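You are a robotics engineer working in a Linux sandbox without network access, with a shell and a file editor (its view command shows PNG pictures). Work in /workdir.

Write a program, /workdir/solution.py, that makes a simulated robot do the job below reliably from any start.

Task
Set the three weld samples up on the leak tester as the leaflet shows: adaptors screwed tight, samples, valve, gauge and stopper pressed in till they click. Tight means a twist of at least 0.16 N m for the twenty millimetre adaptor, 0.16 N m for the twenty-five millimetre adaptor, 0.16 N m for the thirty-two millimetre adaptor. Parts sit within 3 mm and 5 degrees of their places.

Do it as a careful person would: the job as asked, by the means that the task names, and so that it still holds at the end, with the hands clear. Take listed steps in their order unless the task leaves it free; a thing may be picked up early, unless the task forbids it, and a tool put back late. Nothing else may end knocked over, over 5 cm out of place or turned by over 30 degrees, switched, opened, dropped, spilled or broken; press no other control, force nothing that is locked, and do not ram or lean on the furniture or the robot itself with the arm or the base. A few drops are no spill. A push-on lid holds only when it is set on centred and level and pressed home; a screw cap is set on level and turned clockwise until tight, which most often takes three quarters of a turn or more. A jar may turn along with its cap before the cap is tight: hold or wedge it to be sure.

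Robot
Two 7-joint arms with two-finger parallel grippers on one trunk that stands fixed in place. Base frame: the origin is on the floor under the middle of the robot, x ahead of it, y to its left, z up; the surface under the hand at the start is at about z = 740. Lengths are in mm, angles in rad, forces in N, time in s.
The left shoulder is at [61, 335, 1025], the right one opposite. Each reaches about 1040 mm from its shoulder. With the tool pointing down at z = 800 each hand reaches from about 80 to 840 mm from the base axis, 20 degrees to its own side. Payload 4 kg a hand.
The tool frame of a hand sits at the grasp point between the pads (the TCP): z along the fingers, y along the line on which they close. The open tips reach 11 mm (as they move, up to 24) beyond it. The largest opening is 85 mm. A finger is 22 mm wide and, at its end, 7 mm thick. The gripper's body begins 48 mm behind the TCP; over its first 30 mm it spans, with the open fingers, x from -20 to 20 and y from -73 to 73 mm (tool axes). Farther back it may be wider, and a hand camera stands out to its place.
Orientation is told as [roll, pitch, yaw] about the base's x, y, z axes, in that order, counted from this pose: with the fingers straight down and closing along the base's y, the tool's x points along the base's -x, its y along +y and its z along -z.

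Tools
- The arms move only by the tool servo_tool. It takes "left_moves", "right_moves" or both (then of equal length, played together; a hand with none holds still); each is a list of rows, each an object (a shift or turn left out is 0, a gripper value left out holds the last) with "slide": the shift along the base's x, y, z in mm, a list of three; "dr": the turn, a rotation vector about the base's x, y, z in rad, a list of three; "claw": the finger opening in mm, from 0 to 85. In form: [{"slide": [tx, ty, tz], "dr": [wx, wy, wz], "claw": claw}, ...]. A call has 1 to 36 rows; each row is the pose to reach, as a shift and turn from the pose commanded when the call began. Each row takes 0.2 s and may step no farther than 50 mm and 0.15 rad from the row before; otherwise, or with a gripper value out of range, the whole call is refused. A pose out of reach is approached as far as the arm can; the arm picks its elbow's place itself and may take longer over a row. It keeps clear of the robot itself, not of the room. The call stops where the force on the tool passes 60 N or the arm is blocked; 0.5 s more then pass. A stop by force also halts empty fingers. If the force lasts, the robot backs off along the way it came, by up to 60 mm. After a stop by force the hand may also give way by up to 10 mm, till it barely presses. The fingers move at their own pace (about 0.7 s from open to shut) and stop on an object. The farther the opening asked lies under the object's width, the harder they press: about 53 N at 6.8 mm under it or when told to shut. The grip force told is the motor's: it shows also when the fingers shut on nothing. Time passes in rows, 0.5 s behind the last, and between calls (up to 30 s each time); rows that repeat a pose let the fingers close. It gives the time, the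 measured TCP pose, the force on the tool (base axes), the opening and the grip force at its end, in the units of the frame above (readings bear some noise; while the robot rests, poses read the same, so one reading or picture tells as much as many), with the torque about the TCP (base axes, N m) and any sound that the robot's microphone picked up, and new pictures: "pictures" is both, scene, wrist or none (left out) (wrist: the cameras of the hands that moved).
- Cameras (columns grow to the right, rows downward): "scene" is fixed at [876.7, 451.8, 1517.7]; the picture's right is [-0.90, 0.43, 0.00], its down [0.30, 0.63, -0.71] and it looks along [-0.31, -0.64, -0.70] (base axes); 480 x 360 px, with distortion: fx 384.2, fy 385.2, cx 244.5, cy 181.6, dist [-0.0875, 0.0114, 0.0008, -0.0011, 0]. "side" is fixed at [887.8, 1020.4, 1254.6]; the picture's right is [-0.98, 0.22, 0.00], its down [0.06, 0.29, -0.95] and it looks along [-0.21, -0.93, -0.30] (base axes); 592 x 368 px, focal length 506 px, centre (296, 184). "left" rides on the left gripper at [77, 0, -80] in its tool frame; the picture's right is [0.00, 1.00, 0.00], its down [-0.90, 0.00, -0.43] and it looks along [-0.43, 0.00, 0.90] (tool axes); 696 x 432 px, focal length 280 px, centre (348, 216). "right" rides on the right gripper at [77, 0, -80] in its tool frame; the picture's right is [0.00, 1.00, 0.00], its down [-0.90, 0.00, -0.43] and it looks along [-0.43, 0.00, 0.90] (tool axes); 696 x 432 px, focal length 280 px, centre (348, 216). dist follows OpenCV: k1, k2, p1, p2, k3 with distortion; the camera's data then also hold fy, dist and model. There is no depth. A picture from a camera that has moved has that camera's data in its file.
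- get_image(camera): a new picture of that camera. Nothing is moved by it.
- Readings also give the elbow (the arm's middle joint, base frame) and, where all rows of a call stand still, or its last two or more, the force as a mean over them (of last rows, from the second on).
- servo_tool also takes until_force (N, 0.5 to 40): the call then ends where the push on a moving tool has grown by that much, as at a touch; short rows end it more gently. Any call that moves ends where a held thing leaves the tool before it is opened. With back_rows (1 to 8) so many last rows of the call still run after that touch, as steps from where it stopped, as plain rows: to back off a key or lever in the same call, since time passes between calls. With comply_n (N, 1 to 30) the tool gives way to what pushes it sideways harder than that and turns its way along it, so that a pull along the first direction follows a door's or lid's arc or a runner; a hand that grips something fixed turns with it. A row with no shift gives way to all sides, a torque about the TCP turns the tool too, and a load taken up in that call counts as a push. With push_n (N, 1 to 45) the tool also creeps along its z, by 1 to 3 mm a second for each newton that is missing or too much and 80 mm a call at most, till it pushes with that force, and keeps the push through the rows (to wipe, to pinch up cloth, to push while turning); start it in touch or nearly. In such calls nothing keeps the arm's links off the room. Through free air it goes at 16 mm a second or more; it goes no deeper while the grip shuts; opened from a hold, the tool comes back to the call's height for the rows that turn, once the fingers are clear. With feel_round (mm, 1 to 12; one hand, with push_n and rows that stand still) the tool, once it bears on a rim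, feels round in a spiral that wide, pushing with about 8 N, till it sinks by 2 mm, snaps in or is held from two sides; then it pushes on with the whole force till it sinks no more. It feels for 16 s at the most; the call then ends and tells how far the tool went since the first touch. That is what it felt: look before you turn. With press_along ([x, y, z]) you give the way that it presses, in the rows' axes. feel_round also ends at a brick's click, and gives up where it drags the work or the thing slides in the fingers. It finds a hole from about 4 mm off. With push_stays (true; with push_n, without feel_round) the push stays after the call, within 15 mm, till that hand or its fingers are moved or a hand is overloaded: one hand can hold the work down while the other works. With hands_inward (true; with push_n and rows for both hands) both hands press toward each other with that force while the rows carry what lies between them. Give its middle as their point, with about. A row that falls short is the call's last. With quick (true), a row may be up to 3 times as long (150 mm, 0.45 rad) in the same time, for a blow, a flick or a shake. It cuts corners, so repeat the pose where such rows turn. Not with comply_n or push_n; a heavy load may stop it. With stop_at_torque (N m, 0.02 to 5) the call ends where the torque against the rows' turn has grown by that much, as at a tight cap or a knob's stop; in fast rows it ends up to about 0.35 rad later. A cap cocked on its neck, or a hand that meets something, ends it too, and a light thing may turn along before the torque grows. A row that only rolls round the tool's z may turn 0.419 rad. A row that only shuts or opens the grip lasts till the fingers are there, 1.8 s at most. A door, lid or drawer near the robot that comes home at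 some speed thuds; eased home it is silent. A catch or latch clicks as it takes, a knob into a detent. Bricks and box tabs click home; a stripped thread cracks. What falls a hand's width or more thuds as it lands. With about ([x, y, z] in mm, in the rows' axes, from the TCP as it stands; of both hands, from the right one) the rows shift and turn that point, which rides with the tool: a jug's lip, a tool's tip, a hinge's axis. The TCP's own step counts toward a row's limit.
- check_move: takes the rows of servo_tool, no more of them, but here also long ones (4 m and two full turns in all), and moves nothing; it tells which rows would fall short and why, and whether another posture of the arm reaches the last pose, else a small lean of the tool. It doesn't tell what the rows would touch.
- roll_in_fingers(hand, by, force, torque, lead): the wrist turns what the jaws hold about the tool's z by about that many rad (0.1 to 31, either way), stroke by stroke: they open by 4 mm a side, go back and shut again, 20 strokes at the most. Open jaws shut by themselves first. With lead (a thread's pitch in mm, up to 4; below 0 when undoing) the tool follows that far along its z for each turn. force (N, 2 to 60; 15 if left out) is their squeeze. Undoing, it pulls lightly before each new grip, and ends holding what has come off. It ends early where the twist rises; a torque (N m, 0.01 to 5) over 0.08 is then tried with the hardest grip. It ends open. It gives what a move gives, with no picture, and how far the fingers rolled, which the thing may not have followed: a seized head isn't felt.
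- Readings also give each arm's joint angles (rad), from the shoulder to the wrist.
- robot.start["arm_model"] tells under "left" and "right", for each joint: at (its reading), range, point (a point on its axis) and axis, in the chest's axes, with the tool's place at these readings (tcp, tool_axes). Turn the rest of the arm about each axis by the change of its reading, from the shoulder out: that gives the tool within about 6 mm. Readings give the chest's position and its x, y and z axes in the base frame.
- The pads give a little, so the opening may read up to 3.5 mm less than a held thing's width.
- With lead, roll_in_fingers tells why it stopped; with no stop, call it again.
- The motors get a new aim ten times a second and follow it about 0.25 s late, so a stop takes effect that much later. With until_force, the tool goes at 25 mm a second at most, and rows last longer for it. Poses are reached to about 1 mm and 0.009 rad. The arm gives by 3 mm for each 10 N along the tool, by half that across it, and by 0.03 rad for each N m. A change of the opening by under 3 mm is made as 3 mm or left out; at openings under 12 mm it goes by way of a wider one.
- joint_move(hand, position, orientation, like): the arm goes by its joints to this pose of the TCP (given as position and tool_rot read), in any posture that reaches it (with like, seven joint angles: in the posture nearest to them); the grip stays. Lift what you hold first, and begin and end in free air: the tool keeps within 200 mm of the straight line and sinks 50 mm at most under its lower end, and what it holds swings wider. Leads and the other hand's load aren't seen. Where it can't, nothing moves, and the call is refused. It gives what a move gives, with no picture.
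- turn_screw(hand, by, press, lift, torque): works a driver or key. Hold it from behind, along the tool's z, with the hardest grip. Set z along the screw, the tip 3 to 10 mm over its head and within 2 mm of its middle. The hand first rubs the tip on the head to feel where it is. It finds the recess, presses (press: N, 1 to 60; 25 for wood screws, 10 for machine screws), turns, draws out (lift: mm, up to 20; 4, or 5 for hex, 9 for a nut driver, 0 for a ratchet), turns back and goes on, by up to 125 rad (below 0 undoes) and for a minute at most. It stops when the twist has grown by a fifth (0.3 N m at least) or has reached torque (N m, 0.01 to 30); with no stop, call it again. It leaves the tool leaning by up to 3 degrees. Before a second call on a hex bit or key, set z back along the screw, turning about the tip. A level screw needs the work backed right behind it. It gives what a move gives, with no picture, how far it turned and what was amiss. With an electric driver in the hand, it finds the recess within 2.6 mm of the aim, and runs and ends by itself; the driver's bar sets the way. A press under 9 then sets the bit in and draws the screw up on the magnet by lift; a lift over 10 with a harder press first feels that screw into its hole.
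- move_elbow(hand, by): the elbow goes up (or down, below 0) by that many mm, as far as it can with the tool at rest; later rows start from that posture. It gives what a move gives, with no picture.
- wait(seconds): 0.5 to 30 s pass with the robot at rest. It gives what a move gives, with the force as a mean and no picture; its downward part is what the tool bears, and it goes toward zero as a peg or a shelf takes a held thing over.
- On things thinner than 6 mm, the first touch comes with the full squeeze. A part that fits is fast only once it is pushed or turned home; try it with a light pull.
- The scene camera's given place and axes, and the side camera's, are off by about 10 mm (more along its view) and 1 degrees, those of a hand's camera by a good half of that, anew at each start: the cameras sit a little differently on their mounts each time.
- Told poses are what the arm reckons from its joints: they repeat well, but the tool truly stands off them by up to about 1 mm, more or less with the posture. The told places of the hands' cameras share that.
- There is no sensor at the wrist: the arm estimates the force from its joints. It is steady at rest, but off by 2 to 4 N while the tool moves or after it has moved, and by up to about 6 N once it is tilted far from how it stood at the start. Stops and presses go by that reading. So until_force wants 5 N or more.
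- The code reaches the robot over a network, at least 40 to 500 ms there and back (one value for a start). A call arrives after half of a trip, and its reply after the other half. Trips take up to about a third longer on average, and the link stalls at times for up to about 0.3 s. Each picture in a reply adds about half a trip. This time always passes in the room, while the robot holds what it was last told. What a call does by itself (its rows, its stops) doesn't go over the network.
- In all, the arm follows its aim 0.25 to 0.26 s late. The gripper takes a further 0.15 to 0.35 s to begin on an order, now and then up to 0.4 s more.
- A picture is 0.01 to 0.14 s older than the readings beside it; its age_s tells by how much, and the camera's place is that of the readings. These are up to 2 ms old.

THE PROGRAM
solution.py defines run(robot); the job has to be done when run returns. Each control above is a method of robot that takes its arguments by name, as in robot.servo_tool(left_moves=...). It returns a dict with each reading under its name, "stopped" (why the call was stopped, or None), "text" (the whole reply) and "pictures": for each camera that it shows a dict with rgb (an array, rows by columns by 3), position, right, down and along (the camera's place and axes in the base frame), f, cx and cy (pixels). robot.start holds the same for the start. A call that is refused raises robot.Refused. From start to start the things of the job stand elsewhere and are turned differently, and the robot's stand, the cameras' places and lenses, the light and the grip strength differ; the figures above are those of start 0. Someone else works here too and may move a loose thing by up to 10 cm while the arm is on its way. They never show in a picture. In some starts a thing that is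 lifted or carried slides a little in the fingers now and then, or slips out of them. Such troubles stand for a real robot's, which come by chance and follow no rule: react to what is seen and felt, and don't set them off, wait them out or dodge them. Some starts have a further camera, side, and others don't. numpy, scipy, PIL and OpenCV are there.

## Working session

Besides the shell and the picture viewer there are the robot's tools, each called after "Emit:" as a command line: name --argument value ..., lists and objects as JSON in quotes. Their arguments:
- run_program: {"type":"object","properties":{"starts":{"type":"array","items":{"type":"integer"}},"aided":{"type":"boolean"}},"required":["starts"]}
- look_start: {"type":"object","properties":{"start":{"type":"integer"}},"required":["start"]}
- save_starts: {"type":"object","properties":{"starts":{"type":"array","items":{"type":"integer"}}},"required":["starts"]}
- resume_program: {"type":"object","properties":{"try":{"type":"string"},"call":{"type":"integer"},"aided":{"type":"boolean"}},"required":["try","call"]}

Start 0 reads:
t: 0.0
left_position: [533.6, 101.0, 1004.5]
left_tool_rot: [0.0, 0.0, 0.0]
left_force: [0.0, 0.0, 0.0]
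left_torque: [0.0, 0.0, 0.0]
left_finger_gap: 85.1
left_grip_force: 0.1
left_joint angles: [0.173, 0.604, -0.51, 1.232, 0.284, 1.377, 2.482]
left_elbow: [294.2, 296.2, 1372.9]
right_position: [425.4, -337.9, 1081.8]
right_tool_rot: [0.002, 0.002, -0.002]
right_force: [0.0, 0.0, 0.0]
right_torque: [0.0, 0.0, 0.0]
right_finger_gap: 85.1
right_grip_force: 0.2
right_joint angles: [-0.997, 0.532, -1.557, 1.573, 0.529, 1.562, 2.576]
right_elbow: [162.9, -511.0, 1391.1]
chest position: [-0.0, 0.0, 1024.8]
chest axes: [[1.0, -0.0002, 0.0], [0.0002, 1.0, 0.0], [0.0, 0.0, 1.0]]
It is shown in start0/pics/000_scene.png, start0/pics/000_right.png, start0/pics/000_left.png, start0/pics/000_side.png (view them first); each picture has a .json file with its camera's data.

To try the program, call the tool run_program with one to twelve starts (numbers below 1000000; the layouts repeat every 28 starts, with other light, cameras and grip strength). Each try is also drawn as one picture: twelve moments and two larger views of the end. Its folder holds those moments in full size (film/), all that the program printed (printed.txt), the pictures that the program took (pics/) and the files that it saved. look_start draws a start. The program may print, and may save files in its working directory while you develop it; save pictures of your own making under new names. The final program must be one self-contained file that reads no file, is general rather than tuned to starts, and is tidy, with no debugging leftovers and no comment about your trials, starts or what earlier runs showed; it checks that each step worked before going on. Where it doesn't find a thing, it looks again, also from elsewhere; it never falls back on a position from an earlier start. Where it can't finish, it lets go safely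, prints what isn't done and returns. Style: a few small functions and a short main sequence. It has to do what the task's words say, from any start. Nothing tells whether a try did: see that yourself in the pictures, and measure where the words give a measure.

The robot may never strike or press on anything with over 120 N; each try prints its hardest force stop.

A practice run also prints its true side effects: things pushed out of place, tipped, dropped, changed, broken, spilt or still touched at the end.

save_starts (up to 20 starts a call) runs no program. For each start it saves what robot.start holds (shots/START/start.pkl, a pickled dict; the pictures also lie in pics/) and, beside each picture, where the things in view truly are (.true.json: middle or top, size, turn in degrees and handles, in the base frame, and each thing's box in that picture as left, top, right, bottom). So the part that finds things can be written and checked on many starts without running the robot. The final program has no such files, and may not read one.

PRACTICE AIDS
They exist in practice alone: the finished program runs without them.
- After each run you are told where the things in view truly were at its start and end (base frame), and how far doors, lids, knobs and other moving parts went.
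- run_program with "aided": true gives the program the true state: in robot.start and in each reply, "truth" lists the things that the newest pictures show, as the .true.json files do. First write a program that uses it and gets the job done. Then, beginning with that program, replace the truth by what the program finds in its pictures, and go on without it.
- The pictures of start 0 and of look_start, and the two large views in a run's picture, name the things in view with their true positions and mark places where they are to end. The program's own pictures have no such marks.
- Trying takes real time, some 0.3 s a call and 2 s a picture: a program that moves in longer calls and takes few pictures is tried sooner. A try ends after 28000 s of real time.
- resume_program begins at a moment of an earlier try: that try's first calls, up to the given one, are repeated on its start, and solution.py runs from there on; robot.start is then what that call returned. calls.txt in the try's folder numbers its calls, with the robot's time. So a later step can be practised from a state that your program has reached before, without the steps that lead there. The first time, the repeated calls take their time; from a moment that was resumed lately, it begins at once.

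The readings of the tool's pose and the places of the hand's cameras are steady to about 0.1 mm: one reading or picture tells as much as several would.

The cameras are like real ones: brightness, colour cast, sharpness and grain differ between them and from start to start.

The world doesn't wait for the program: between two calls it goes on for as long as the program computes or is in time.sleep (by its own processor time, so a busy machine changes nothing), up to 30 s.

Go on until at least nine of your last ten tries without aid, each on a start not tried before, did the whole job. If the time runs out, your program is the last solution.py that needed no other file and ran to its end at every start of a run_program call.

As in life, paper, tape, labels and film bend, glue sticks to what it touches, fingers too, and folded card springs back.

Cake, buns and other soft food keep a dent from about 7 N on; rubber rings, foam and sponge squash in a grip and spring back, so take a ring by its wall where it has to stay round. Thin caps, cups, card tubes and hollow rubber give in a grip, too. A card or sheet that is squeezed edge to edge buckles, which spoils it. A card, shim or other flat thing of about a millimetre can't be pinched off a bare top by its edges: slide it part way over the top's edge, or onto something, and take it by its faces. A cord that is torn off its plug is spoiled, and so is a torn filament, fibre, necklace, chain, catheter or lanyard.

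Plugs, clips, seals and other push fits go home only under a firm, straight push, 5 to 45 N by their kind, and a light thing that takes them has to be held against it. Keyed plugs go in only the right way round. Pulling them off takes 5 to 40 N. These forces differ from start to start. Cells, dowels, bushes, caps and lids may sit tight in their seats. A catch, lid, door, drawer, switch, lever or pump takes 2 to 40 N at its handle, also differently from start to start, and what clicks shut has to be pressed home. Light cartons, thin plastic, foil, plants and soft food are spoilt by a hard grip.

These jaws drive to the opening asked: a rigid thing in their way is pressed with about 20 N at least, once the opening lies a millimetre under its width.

```bash
cd /workdir; ls -laR . | head -60; cat start0/pics/*.json; nproc; free -g; python3 -V
```

```text
.:
total 16
drwxr-xr-x  4 agent agent 4096 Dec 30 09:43 .
drwxr-xr-x 22 root  root  4096 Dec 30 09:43 ..
drwxr-xr-x  2 agent agent 4096 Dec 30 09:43 pics
drwxr-xr-x  3 agent agent 4096 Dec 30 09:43 start0

./pics:
total 8
drwxr-xr-x 2 agent agent 4096 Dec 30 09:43 .
drwxr-xr-x 4 agent agent 4096 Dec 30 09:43 ..

./start0:
total 12
drwxr-xr-x 3 agent agent 4096 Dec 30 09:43 .
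drwxr-xr-x 4 agent agent 4096 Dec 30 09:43 ..
drwxr-xr-x 2 agent agent 4096 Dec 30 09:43 pics

./start0/pics:
total 1404
drwxr-xr-x 2 agent agent   4096 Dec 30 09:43 .
drwxr-xr-x 3 agent agent   4096 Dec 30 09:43 ..
-rw-r--r-- 1 agent agent    192 Jan  1  1970 000_left.json
-rw-r--r-- 1 agent agent 424394 Jan  1  1970 000_left.png
-rw-r--r-- 1 agent agent    192 Jan  1  1970 000_right.json
-rw-r--r-- 1 agent agent 429093 Jan  1  1970 000_right.png
-rw-r--r-- 1 agent agent    273 Jan  1  1970 000_scene.json
-rw-r--r-- 1 agent agent 241615 Jan  1  1970 000_scene.png
-rw-r--r-- 1 agent agent    197 Jan  1  1970 000_side.json
-rw-r--r-- 1 agent agent 311350 Jan  1  1970 000_side.png
{"position": [457.4, 101.2, 1083.8], "right": [0.0011, 1.0, -0.003], "down": [0.9024, 0.0004, 0.4309], "along": [0.431, -0.0032, -0.9024], "f": 280.2, "cx": 348.0, "cy": 216.0, "age_s": 0.028}{"position": [349.0, -337.3, 1161.0], "right": [0.0029, 1.0, -0.0011], "down": [0.9028, -0.0022, 0.43], "along": [0.43, -0.0023, -0.9028], "f": 280.2, "cx": 348.0, "cy": 216.0, "age_s": 0.031}{"position": [876.7, 451.8, 1517.7], "right": [-0.9034, 0.4287, 0.0], "down": [0.301, 0.6342, -0.7122], "along": [-0.3053, -0.6434, -0.702], "f": 384.2, "cx": 244.5, "cy": 181.6, "fy": 385.2, "dist": [-0.0875, 0.0114, 0.0008, -0.0011, 0], "model": "radial", "age_s": 0.046}{"position": [887.8, 1020.4, 1254.6], "right": [-0.9763, 0.2164, 0.0], "down": [0.0643, 0.2902, -0.9548], "along": [-0.2066, -0.9322, -0.2972], "f": 505.5, "cx": 296.0, "cy": 184.0, "age_s": 0.028}2
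               total        used        free      shared  buff/cache   available
Mem:               3           0           3           0           0           3
Swap:              0           0           0
Python 3.13.15
```

View /workdir/start0/pics/000_scene.png

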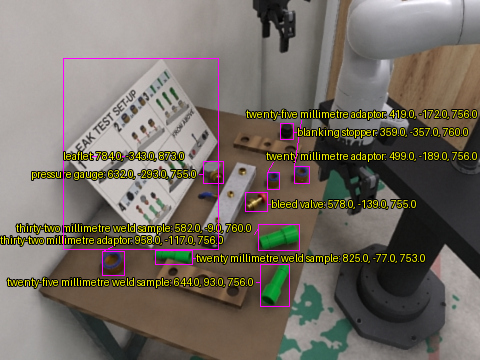

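View /workdir/start0/pics/000_right.png

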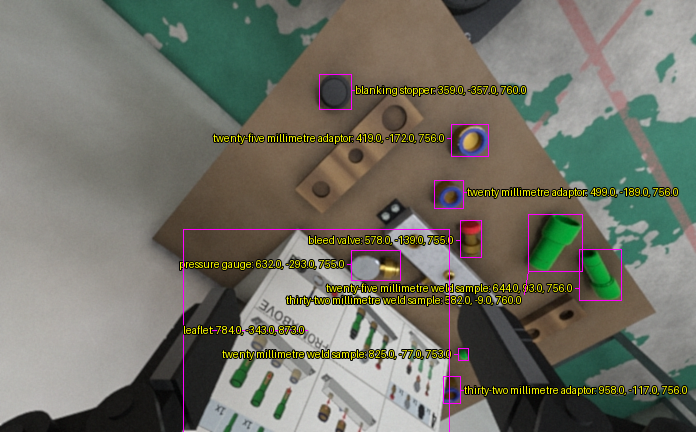

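View /workdir/start0/pics/000_left.png

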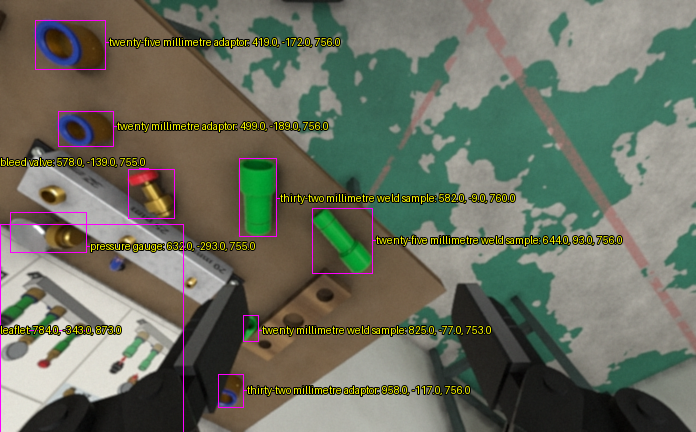

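View /workdir/start0/pics/000_side.png

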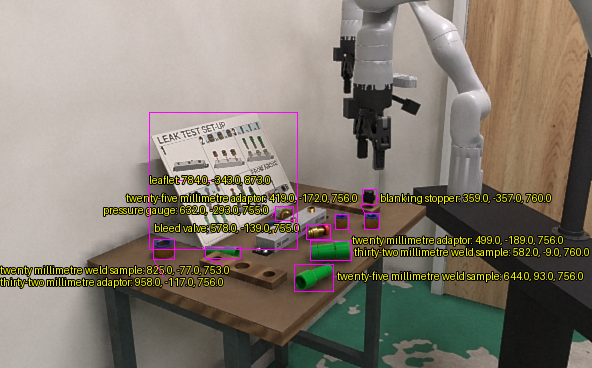

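Emit:
save_starts --starts '[0,1,2,3,4,5,6,7,8,9,10,11,12,13,14,15,16,17,18,19]'

```text
shots/0: start.pkl, pics/000_scene.true.json, pics/000_right.true.json, pics/000_left.true.json, pics/000_side.true.json
shots/1: start.pkl, pics/000_scene.true.json, pics/000_right.true.json, pics/000_left.true.json, pics/000_side.true.json
shots/2: start.pkl, pics/000_scene.true.json, pics/000_right.true.json, pics/000_left.true.json, pics/000_side.true.json
shots/3: start.pkl, pics/000_scene.true.json, pics/000_right.true.json, pics/000_left.true.json, pics/000_side.true.json
shots/4: start.pkl, pics/000_scene.true.json, pics/000_right.true.json, pics/000_left.true.json, pics/000_side.true.json
shots/5: start.pkl, pics/000_scene.true.json, pics/000_right.true.json, pics/000_left.true.json, pics/000_side.true.json
shots/6: start.pkl, pics/000_scene.true.json, pics/000_right.true.json, pics/000_left.true.json, pics/000_side.true.json
shots/7: start.pkl, pics/000_scene.true.json, pics/000_right.true.json, pics/000_left.true.json, pics/000_side.true.json
shots/8: start.pkl, pics/000_scene.true.json, pics/000_right.true.json, pics/000_left.true.json, pics/000_side.true.json
shots/9: start.pkl, pics/000_scene.true.json, pics/000_right.true.json, pics/000_left.true.json, pics/000_side.true.json
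shots/10: start.pkl, pics/000_scene.true.json, pics/000_right.true.json, pics/000_left.true.json, pics/000_side.true.json
shots/11: start.pkl, pics/000_scene.true.json, pics/000_right.true.json, pics/000_left.true.json, pics/000_side.true.json
shots/12: start.pkl, pics/000_scene.true.json, pics/000_right.true.json, pics/000_left.true.json, pics/000_side.true.json
shots/13: start.pkl, pics/000_scene.true.json, pics/000_right.true.json, pics/000_left.true.json, pics/000_side.true.json
shots/14: start.pkl, pics/000_scene.true.json, pics/000_right.true.json, pics/000_left.true.json, pics/000_side.true.json
shots/15: start.pkl, pics/000_scene.true.json, pics/000_right.true.json, pics/000_left.true.json, pics/000_side.true.json
shots/16: start.pkl, pics/000_scene.true.json, pics/000_right.true.json, pics/000_left.true.json, pics/000_side.true.json
shots/17: start.pkl, pics/000_scene.true.json, pics/000_right.true.json, pics/000_left.true.json, pics/000_side.true.json
shots/18: start.pkl, pics/000_scene.true.json, pics/000_right.true.json, pics/000_left.true.json, pics/000_side.true.json
shots/19: start.pkl, pics/000_scene.true.json, pics/000_right.true.json, pics/000_left.true.json, pics/000_side.true.json
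```

```bash
cd /workdir; ls -R shots/0; cat shots/0/pics/*scene*.true.json; python3 -c "
import pickle
s=pickle.load(open('shots/0/start.pkl','rb'))
for k,v in s.items():
    if k!='pictures': print(k,':',v)
print({k:list(v) for k,v in s['pictures'].items()})
"; pip list 2>/dev/null
```

```text
shots/0:
pics
start.pkl

shots/0/pics:
000_left.json
000_left.png
000_left.true.json
000_right.json
000_right.png
000_right.true.json
000_scene.json
000_scene.png
000_scene.true.json
000_side.json
000_side.png
000_side.true.json
{"time_s": 0.0, "things": [{"name": "twenty millimetre adaptor", "centre": [499.0, -189.0, 756.0], "size": [34.0, 34.0, 32.0], "yaw": 4.0, "tilt": 0, "foot_top_z": [740.0, 772.0], "box": [267, 172, 279, 189]}, {"name": "twenty millimetre weld sample", "centre": [825.0, -77.0, 753.0], "size": [29.0, 29.0, 84.0], "yaw": 29.0, "tilt": 85, "foot_top_z": [733.0, 774.0], "box": [155, 250, 192, 264]}, {"name": "bleed valve", "centre": [578.0, -139.0, 755.0], "size": [30.0, 30.0, 58.0], "yaw": 14.0, "tilt": 89, "foot_top_z": [739.0, 770.0], "box": [245, 192, 267, 211]}, {"name": "twenty-five millimetre adaptor", "centre": [419.0, -172.0, 756.0], "size": [39.0, 39.0, 32.0], "yaw": -26.0, "tilt": 0, "foot_top_z": [740.0, 772.0], "box": [294, 166, 309, 183]}, {"name": "twenty-five millimetre weld sample", "centre": [644.0, 93.0, 756.0], "size": [34.0, 34.0, 96.0], "yaw": 147.0, "tilt": 86, "foot_top_z": [732.0, 779.0], "box": [260, 264, 289, 306]}, {"name": "pressure gauge", "centre": [632.0, -293.0, 755.0], "size": [50.0, 34.0, 81.0], "yaw": -4.0, "tilt": 96, "foot_top_z": [733.0, 777.0], "box": [203, 161, 223, 183]}, {"name": "thirty-two millimetre adaptor", "centre": [958.0, -117.0, 756.0], "size": [46.0, 46.0, 32.0], "yaw": 11.0, "tilt": 0, "foot_top_z": [740.0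, 772.0], "box": [102, 251, 124, 275]}, {"name": "thirty-two millimetre weld sample", "centre": [582.0, -9.0, 760.0], "size": [41.0, 41.0, 90.0], "yaw": 63.0, "tilt": 85, "foot_top_z": [731.0, 788.0], "box": [258, 224, 299, 250]}, {"name": "blanking stopper", "centre": [359.0, -357.0, 760.0], "size": [41.0, 41.0, 40.0], "yaw": -55.0, "tilt": 0, "foot_top_z": [740.0, 780.0], "box": [280, 123, 293, 139]}, {"name": "leaflet", "centre": [784.0, -343.0, 873.0], "size": [420.0, 193.0, 265.0], "yaw": -135.0, "tilt": 0, "foot_top_z": [740.0, 1005.0], "box": [63, 58, 218, 249]}]}stopped : None
text : t: 0.0
left_position: [533.6, 101.0, 1004.5]
left_tool_rot: [0.0, 0.0, 0.0]
left_force: [0.0, 0.0, 0.0]
left_torque: [0.0, 0.0, 0.0]
left_finger_gap: 85.1
left_grip_force: 0.1
left_joint angles: [0.173, 0.604, -0.51, 1.232, 0.284, 1.377, 2.482]
left_elbow: [294.2, 296.2, 1372.9]
right_position: [425.4, -337.9, 1081.8]
right_tool_rot: [0.002, 0.002, -0.002]
right_force: [0.0, 0.0, 0.0]
right_torque: [0.0, 0.0, 0.0]
right_finger_gap: 85.1
right_grip_force: 0.2
right_joint angles: [-0.997, 0.532, -1.557, 1.573, 0.529, 1.562, 2.576]
right_elbow: [162.9, -511.0, 1391.1]
chest position: [-0.0, 0.0, 1024.8]
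chest axes: [[1.0, -0.0002, 0.0], [0.0002, 1.0, 0.0], [0.0, 0.0, 1.0]]
t : 0.0
left_position : [533.6, 101.0, 1004.5]
left_tool_rot : [0.0, 0.0, 0.0]
left_force : [0.0, 0.0, 0.0]
left_torque : [0.0, 0.0, 0.0]
left_finger_gap : 85.1
left_grip_force : 0.1
left_joint angles : [0.173, 0.604, -0.51, 1.232, 0.284, 1.377, 2.482]
left_elbow : [294.2, 296.2, 1372.9]
right_position : [425.4, -337.9, 1081.8]
right_tool_rot : [0.002, 0.002, -0.002]
right_force : [0.0, 0.0, 0.0]
right_torque : [0.0, 0.0, 0.0]
right_finger_gap : 85.1
right_grip_force : 0.2
right_joint angles : [-0.997, 0.532, -1.557, 1.573, 0.529, 1.562, 2.576]
right_elbow : [162.9, -511.0, 1391.1]
chest position : [-0.0, 0.0, 1024.8]
chest axes : [[1.0, -0.0002, 0.0], [0.0002, 1.0, 0.0], [0.0, 0.0, 1.0]]
arm_model : {'left': {'at': [0.17226, 0.60336, -0.50929, 1.2315, 0.28519, 1.37654, 2.48238], 'range': [[-3.05433, 3.05433], [-2.19911, 2.19911], [-3.05433, 3.05433], [0.03491, 2.53073], [-3.05433, 3.05433], [-2.04204, 2.04204], [-3.05433, 3.05433]], 'point': [[60.0, 330.0, -128.4], [60.9, 335.3, 0.0], [179.6, 321.1, 173.2], [293.7, 295.6, 348.2], [451.8, 165.2, 309.8], [533.9, 101.4, 289.3], [533.7, 101.2, 121.9]], 'axis': [[0.0, 0.0, -1.0], [0.1714, 0.9852, 0.0], [0.559, -0.0972, 0.8235], [0.5451, 0.7914, -0.2766], [0.7753, -0.6014, -0.193], [0.6129, 0.7902, -0.0005], [-0.0003, -0.0004, -1.0]], 'slides': [False, False, False, False, False, False, False], 'tcp': [533.7, 101.1, -20.2], 'tool_axes': [[-1.0, 0.0005, 0.0003], [0.0005, 1.0, -0.0004], [-0.0003, -0.0004, -1.0]]}, 'right': {'at': [-0.99641, 0.53163, -1.55614, 1.57254, 0.52936, 1.56224, 2.57663], 'range': [[-3.05433, 3.05433], [-2.19911, 2.19911], [-3.05433, 3.05433], [0.03491, 2.53073], [-3.05433, 3.05433], [-2.04204, 2.04204], [-3.05433, 3.05433]], 'point':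 [[60.0, -330.0, -128.4], [55.5, -332.9, 0.0], [108.1, -425.9, 181.3], [163.1, -510.8, 365.9], [336.5, -394.9, 367.3], [426.0, -338.3, 366.4], [425.7, -337.9, 198.9]], 'axis': [[0.0, 0.0, 1.0], [0.8395, 0.5433, 0.0], [-0.2754, 0.4255, -0.862], [-0.4561, 0.7315, 0.5068], [-0.8458, -0.5335, 0.0089], [-0.5335, 0.8458, 0.0021], [0.0015, -0.0015, 1.0]], 'slides': [False, False, False, False, False, False, False], 'tcp': [425.4, -337.6, 56.9], 'tool_axes': [[-1.0, 0.0023, 0.0015], [0.0023, 1.0, 0.0015], [-0.0015, 0.0015, -1.0]]}}
{'scene': ['position', 'right', 'down', 'along', 'f', 'cx', 'cy', 'fy', 'dist', 'model', 'age_s', 'rgb'], 'right': ['position', 'right', 'down', 'along', 'f', 'cx', 'cy', 'age_s', 'rgb'], 'left': ['position', 'right', 'down', 'along', 'f', 'cx', 'cy', 'age_s', 'rgb'], 'side': ['position', 'right', 'down', 'along', 'f', 'cx', 'cy', 'age_s', 'rgb']}
```

Emit:
save_starts --starts '[20,21,22,23,24,25,26,27]'

```text
shots/20: start.pkl, pics/000_scene.true.json, pics/000_right.true.json, pics/000_left.true.json, pics/000_side.true.json
shots/21: start.pkl, pics/000_scene.true.json, pics/000_right.true.json, pics/000_left.true.json, pics/000_side.true.json
shots/22: start.pkl, pics/000_scene.true.json, pics/000_right.true.json, pics/000_left.true.json, pics/000_side.true.json
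shots/23: start.pkl, pics/000_scene.true.json, pics/000_right.true.json, pics/000_left.true.json, pics/000_side.true.json
shots/24: start.pkl, pics/000_scene.true.json, pics/000_right.true.json, pics/000_left.true.json, pics/000_side.true.json
shots/25: start.pkl, pics/000_scene.true.json, pics/000_right.true.json, pics/000_left.true.json, pics/000_side.true.json
shots/26: start.pkl, pics/000_scene.true.json, pics/000_right.true.json, pics/000_left.true.json, pics/000_side.true.json
shots/27: start.pkl, pics/000_scene.true.json, pics/000_right.true.json, pics/000_left.true.json, pics/000_side.true.json
```

```bash
cd /workdir; mkdir -p dev; python3 -c "
import numpy, scipy, cv2, PIL; print(numpy.__version__, scipy.__version__, cv2.__version__, PIL.__version__)
"; python3 -c "import matplotlib" ; python3 -c "import torch"; python3 -c "import sklearn"; which gcc g++ cc
cat > dev/mont.py <<'E'
import cv2, numpy as np, sys
def mont(files, out, cols, scale=1.0, label=True):
    ims=[]
    for f in files:
        im=cv2.imread(f) if isinstance(f,str) else f.copy()
        if im is None: continue
        if scale!=1: im=cv2.resize(im,None,fx=scale,fy=scale,interpolation=cv2.INTER_CUBIC if scale>1 else cv2.INTER_AREA)
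        if label and isinstance(f,str): cv2.putText(im,f[-32:],(3,14),0,0.45,(0,255,255),1)
        ims.append(im)
    h=max(i.shape[0] for i in ims); w=max(i.shape[1] for i in ims)
    rows=(len(ims)+cols-1)//cols
    M=np.zeros((rows*h,cols*w,3),np.uint8)
    for k,i in enumerate(ims):
        M[k//cols*h:k//cols*h+i.shape[0],k%cols*w:k%cols*w+i.shape[1]]=i
    cv2.imwrite(out,M)
if __name__=='__main__':
    mont(sys.argv[4:],sys.argv[1],int(sys.argv[2]),float(sys.argv[3]))
E
python3 dev/mont.py dev/m.png 4 1 $(for i in 0 1 2 3 4 5 6 7 8 9 10 11; do echo shots/$i/pics/000_scene.png; done)
```

```text
2.3.5 1.16.1 4.12.0 12.3.0Traceback (most recent call last):
  File "<string>", line 1, in <module>
    import matplotlib
ModuleNotFoundError: No module named 'matplotlib'
Traceback (most recent call last):
  File "<string>", line 1, in <module>
    import torch
ModuleNotFoundError: No module named 'torch'
Traceback (most recent call last):
  File "<string>", line 1, in <module>
    import sklearn
ModuleNotFoundError: No module named 'sklearn'
which: no gcc in (/usr/local/sbin:/usr/local/bin:/usr/sbin:/usr/bin:/sbin:/bin)
which: no g++ in (/usr/local/sbin:/usr/local/bin:/usr/sbin:/usr/bin:/sbin:/bin)
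which: no cc in (/usr/local/sbin:/usr/local/bin:/usr/sbin:/usr/bin:/sbin:/bin)
```

View /workdir/dev/m.png

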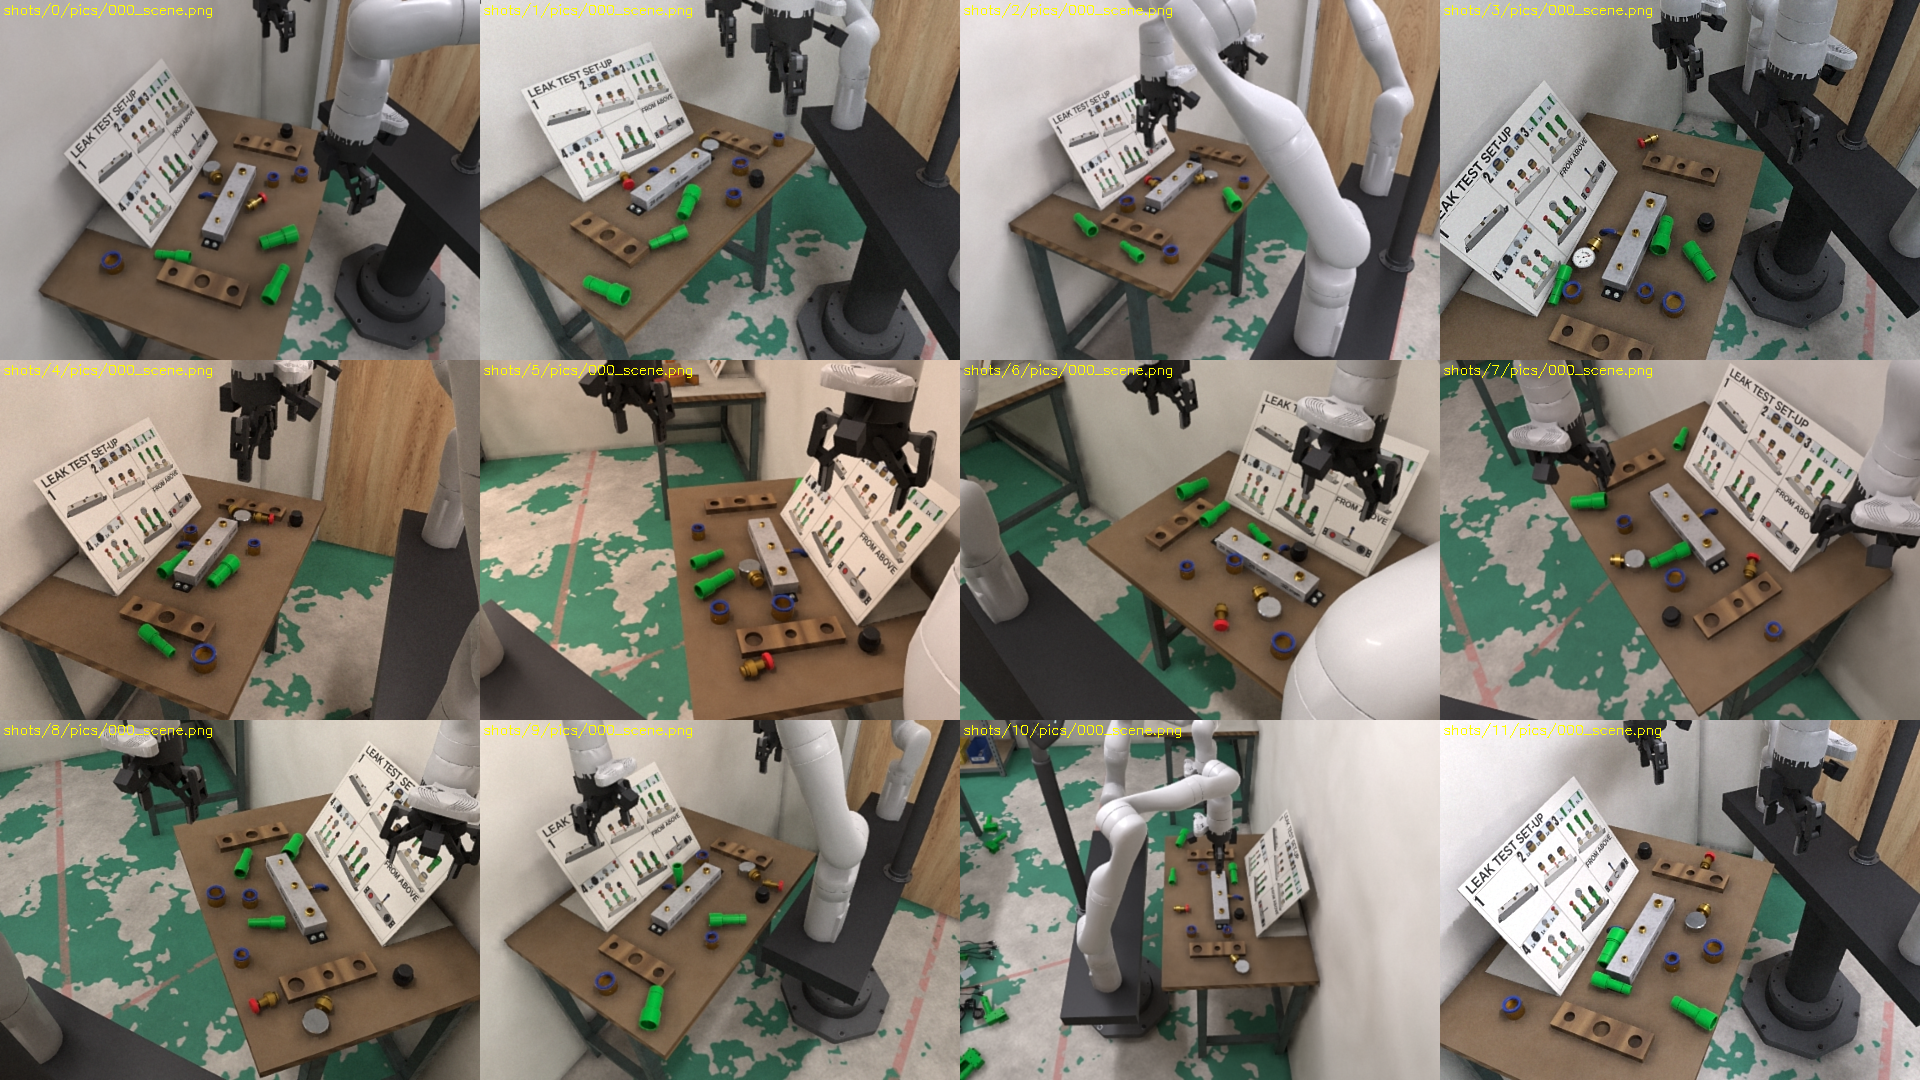

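```bash
cd /workdir; python3 dev/mont.py dev/m.png 4 1 $(for i in $(seq 12 27); do echo shots/$i/pics/000_scene.png; done); python3 dev/mont.py dev/m2.png 3 0.9 $(for i in 1 2 3 5 6 9; do echo shots/$i/pics/000_left.png shots/$i/pics/000_right.png; done)
python3 - <<'E'
import json,glob,pickle
import numpy as np
for i in range(28):
    T={}
    for f in glob.glob(f'shots/{i}/pics/*.true.json'):
        for t in json.load(open(f))['things']: T[t['name']]=t
    s=pickle.load(open(f'shots/{i}/start.pkl','rb'))
    l=T.get('leaflet')
    print(i,len(T),list(s['pictures']),l['centre'],l['yaw'],s['left_position'],s['right_position'], s['chest position'][2])
    print('    ',[ (t['tilt'],) for n,t in sorted(T.items())])
print(sorted(T))
E
```

```text
0 10 ['scene', 'right', 'left', 'side'] [784.0, -343.0, 873.0] -135.0 [533.6, 101.0, 1004.5] [425.4, -337.9, 1081.8] 1024.8
     [(0,), (89,), (0,), (96,), (0,), (85,), (0,), (85,), (0,), (86,)]
1 10 ['scene', 'right', 'left', 'side'] [776.0, -270.0, 873.0] -136.0 [435.2, 147.0, 1080.8] [458.0, -292.7, 1024.5] 1024.6
     [(0,), (89,), (0,), (96,), (0,), (85,), (0,), (85,), (0,), (86,)]
2 10 ['scene', 'right', 'left', 'side'] [845.0, -24.0, 873.0] -89.0 [498.4, 217.7, 1058.1] [505.5, -198.2, 1037.6] 1024.9
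     [(0,), (89,), (0,), (96,), (0,), (85,), (0,), (85,), (0,), (86,)]
3 10 ['scene', 'right', 'left', 'side'] [811.0, -101.0, 873.0] -134.0 [419.6, 187.4, 1102.0] [448.0, -101.9, 1051.8] 1024.7
     [(0,), (89,), (0,), (96,), (0,), (85,), (0,), (85,), (0,), (86,)]Traceback (most recent call last):
  File "<stdin>", line 9, in <module>
TypeError: 'NoneType' object is not subscriptable
```

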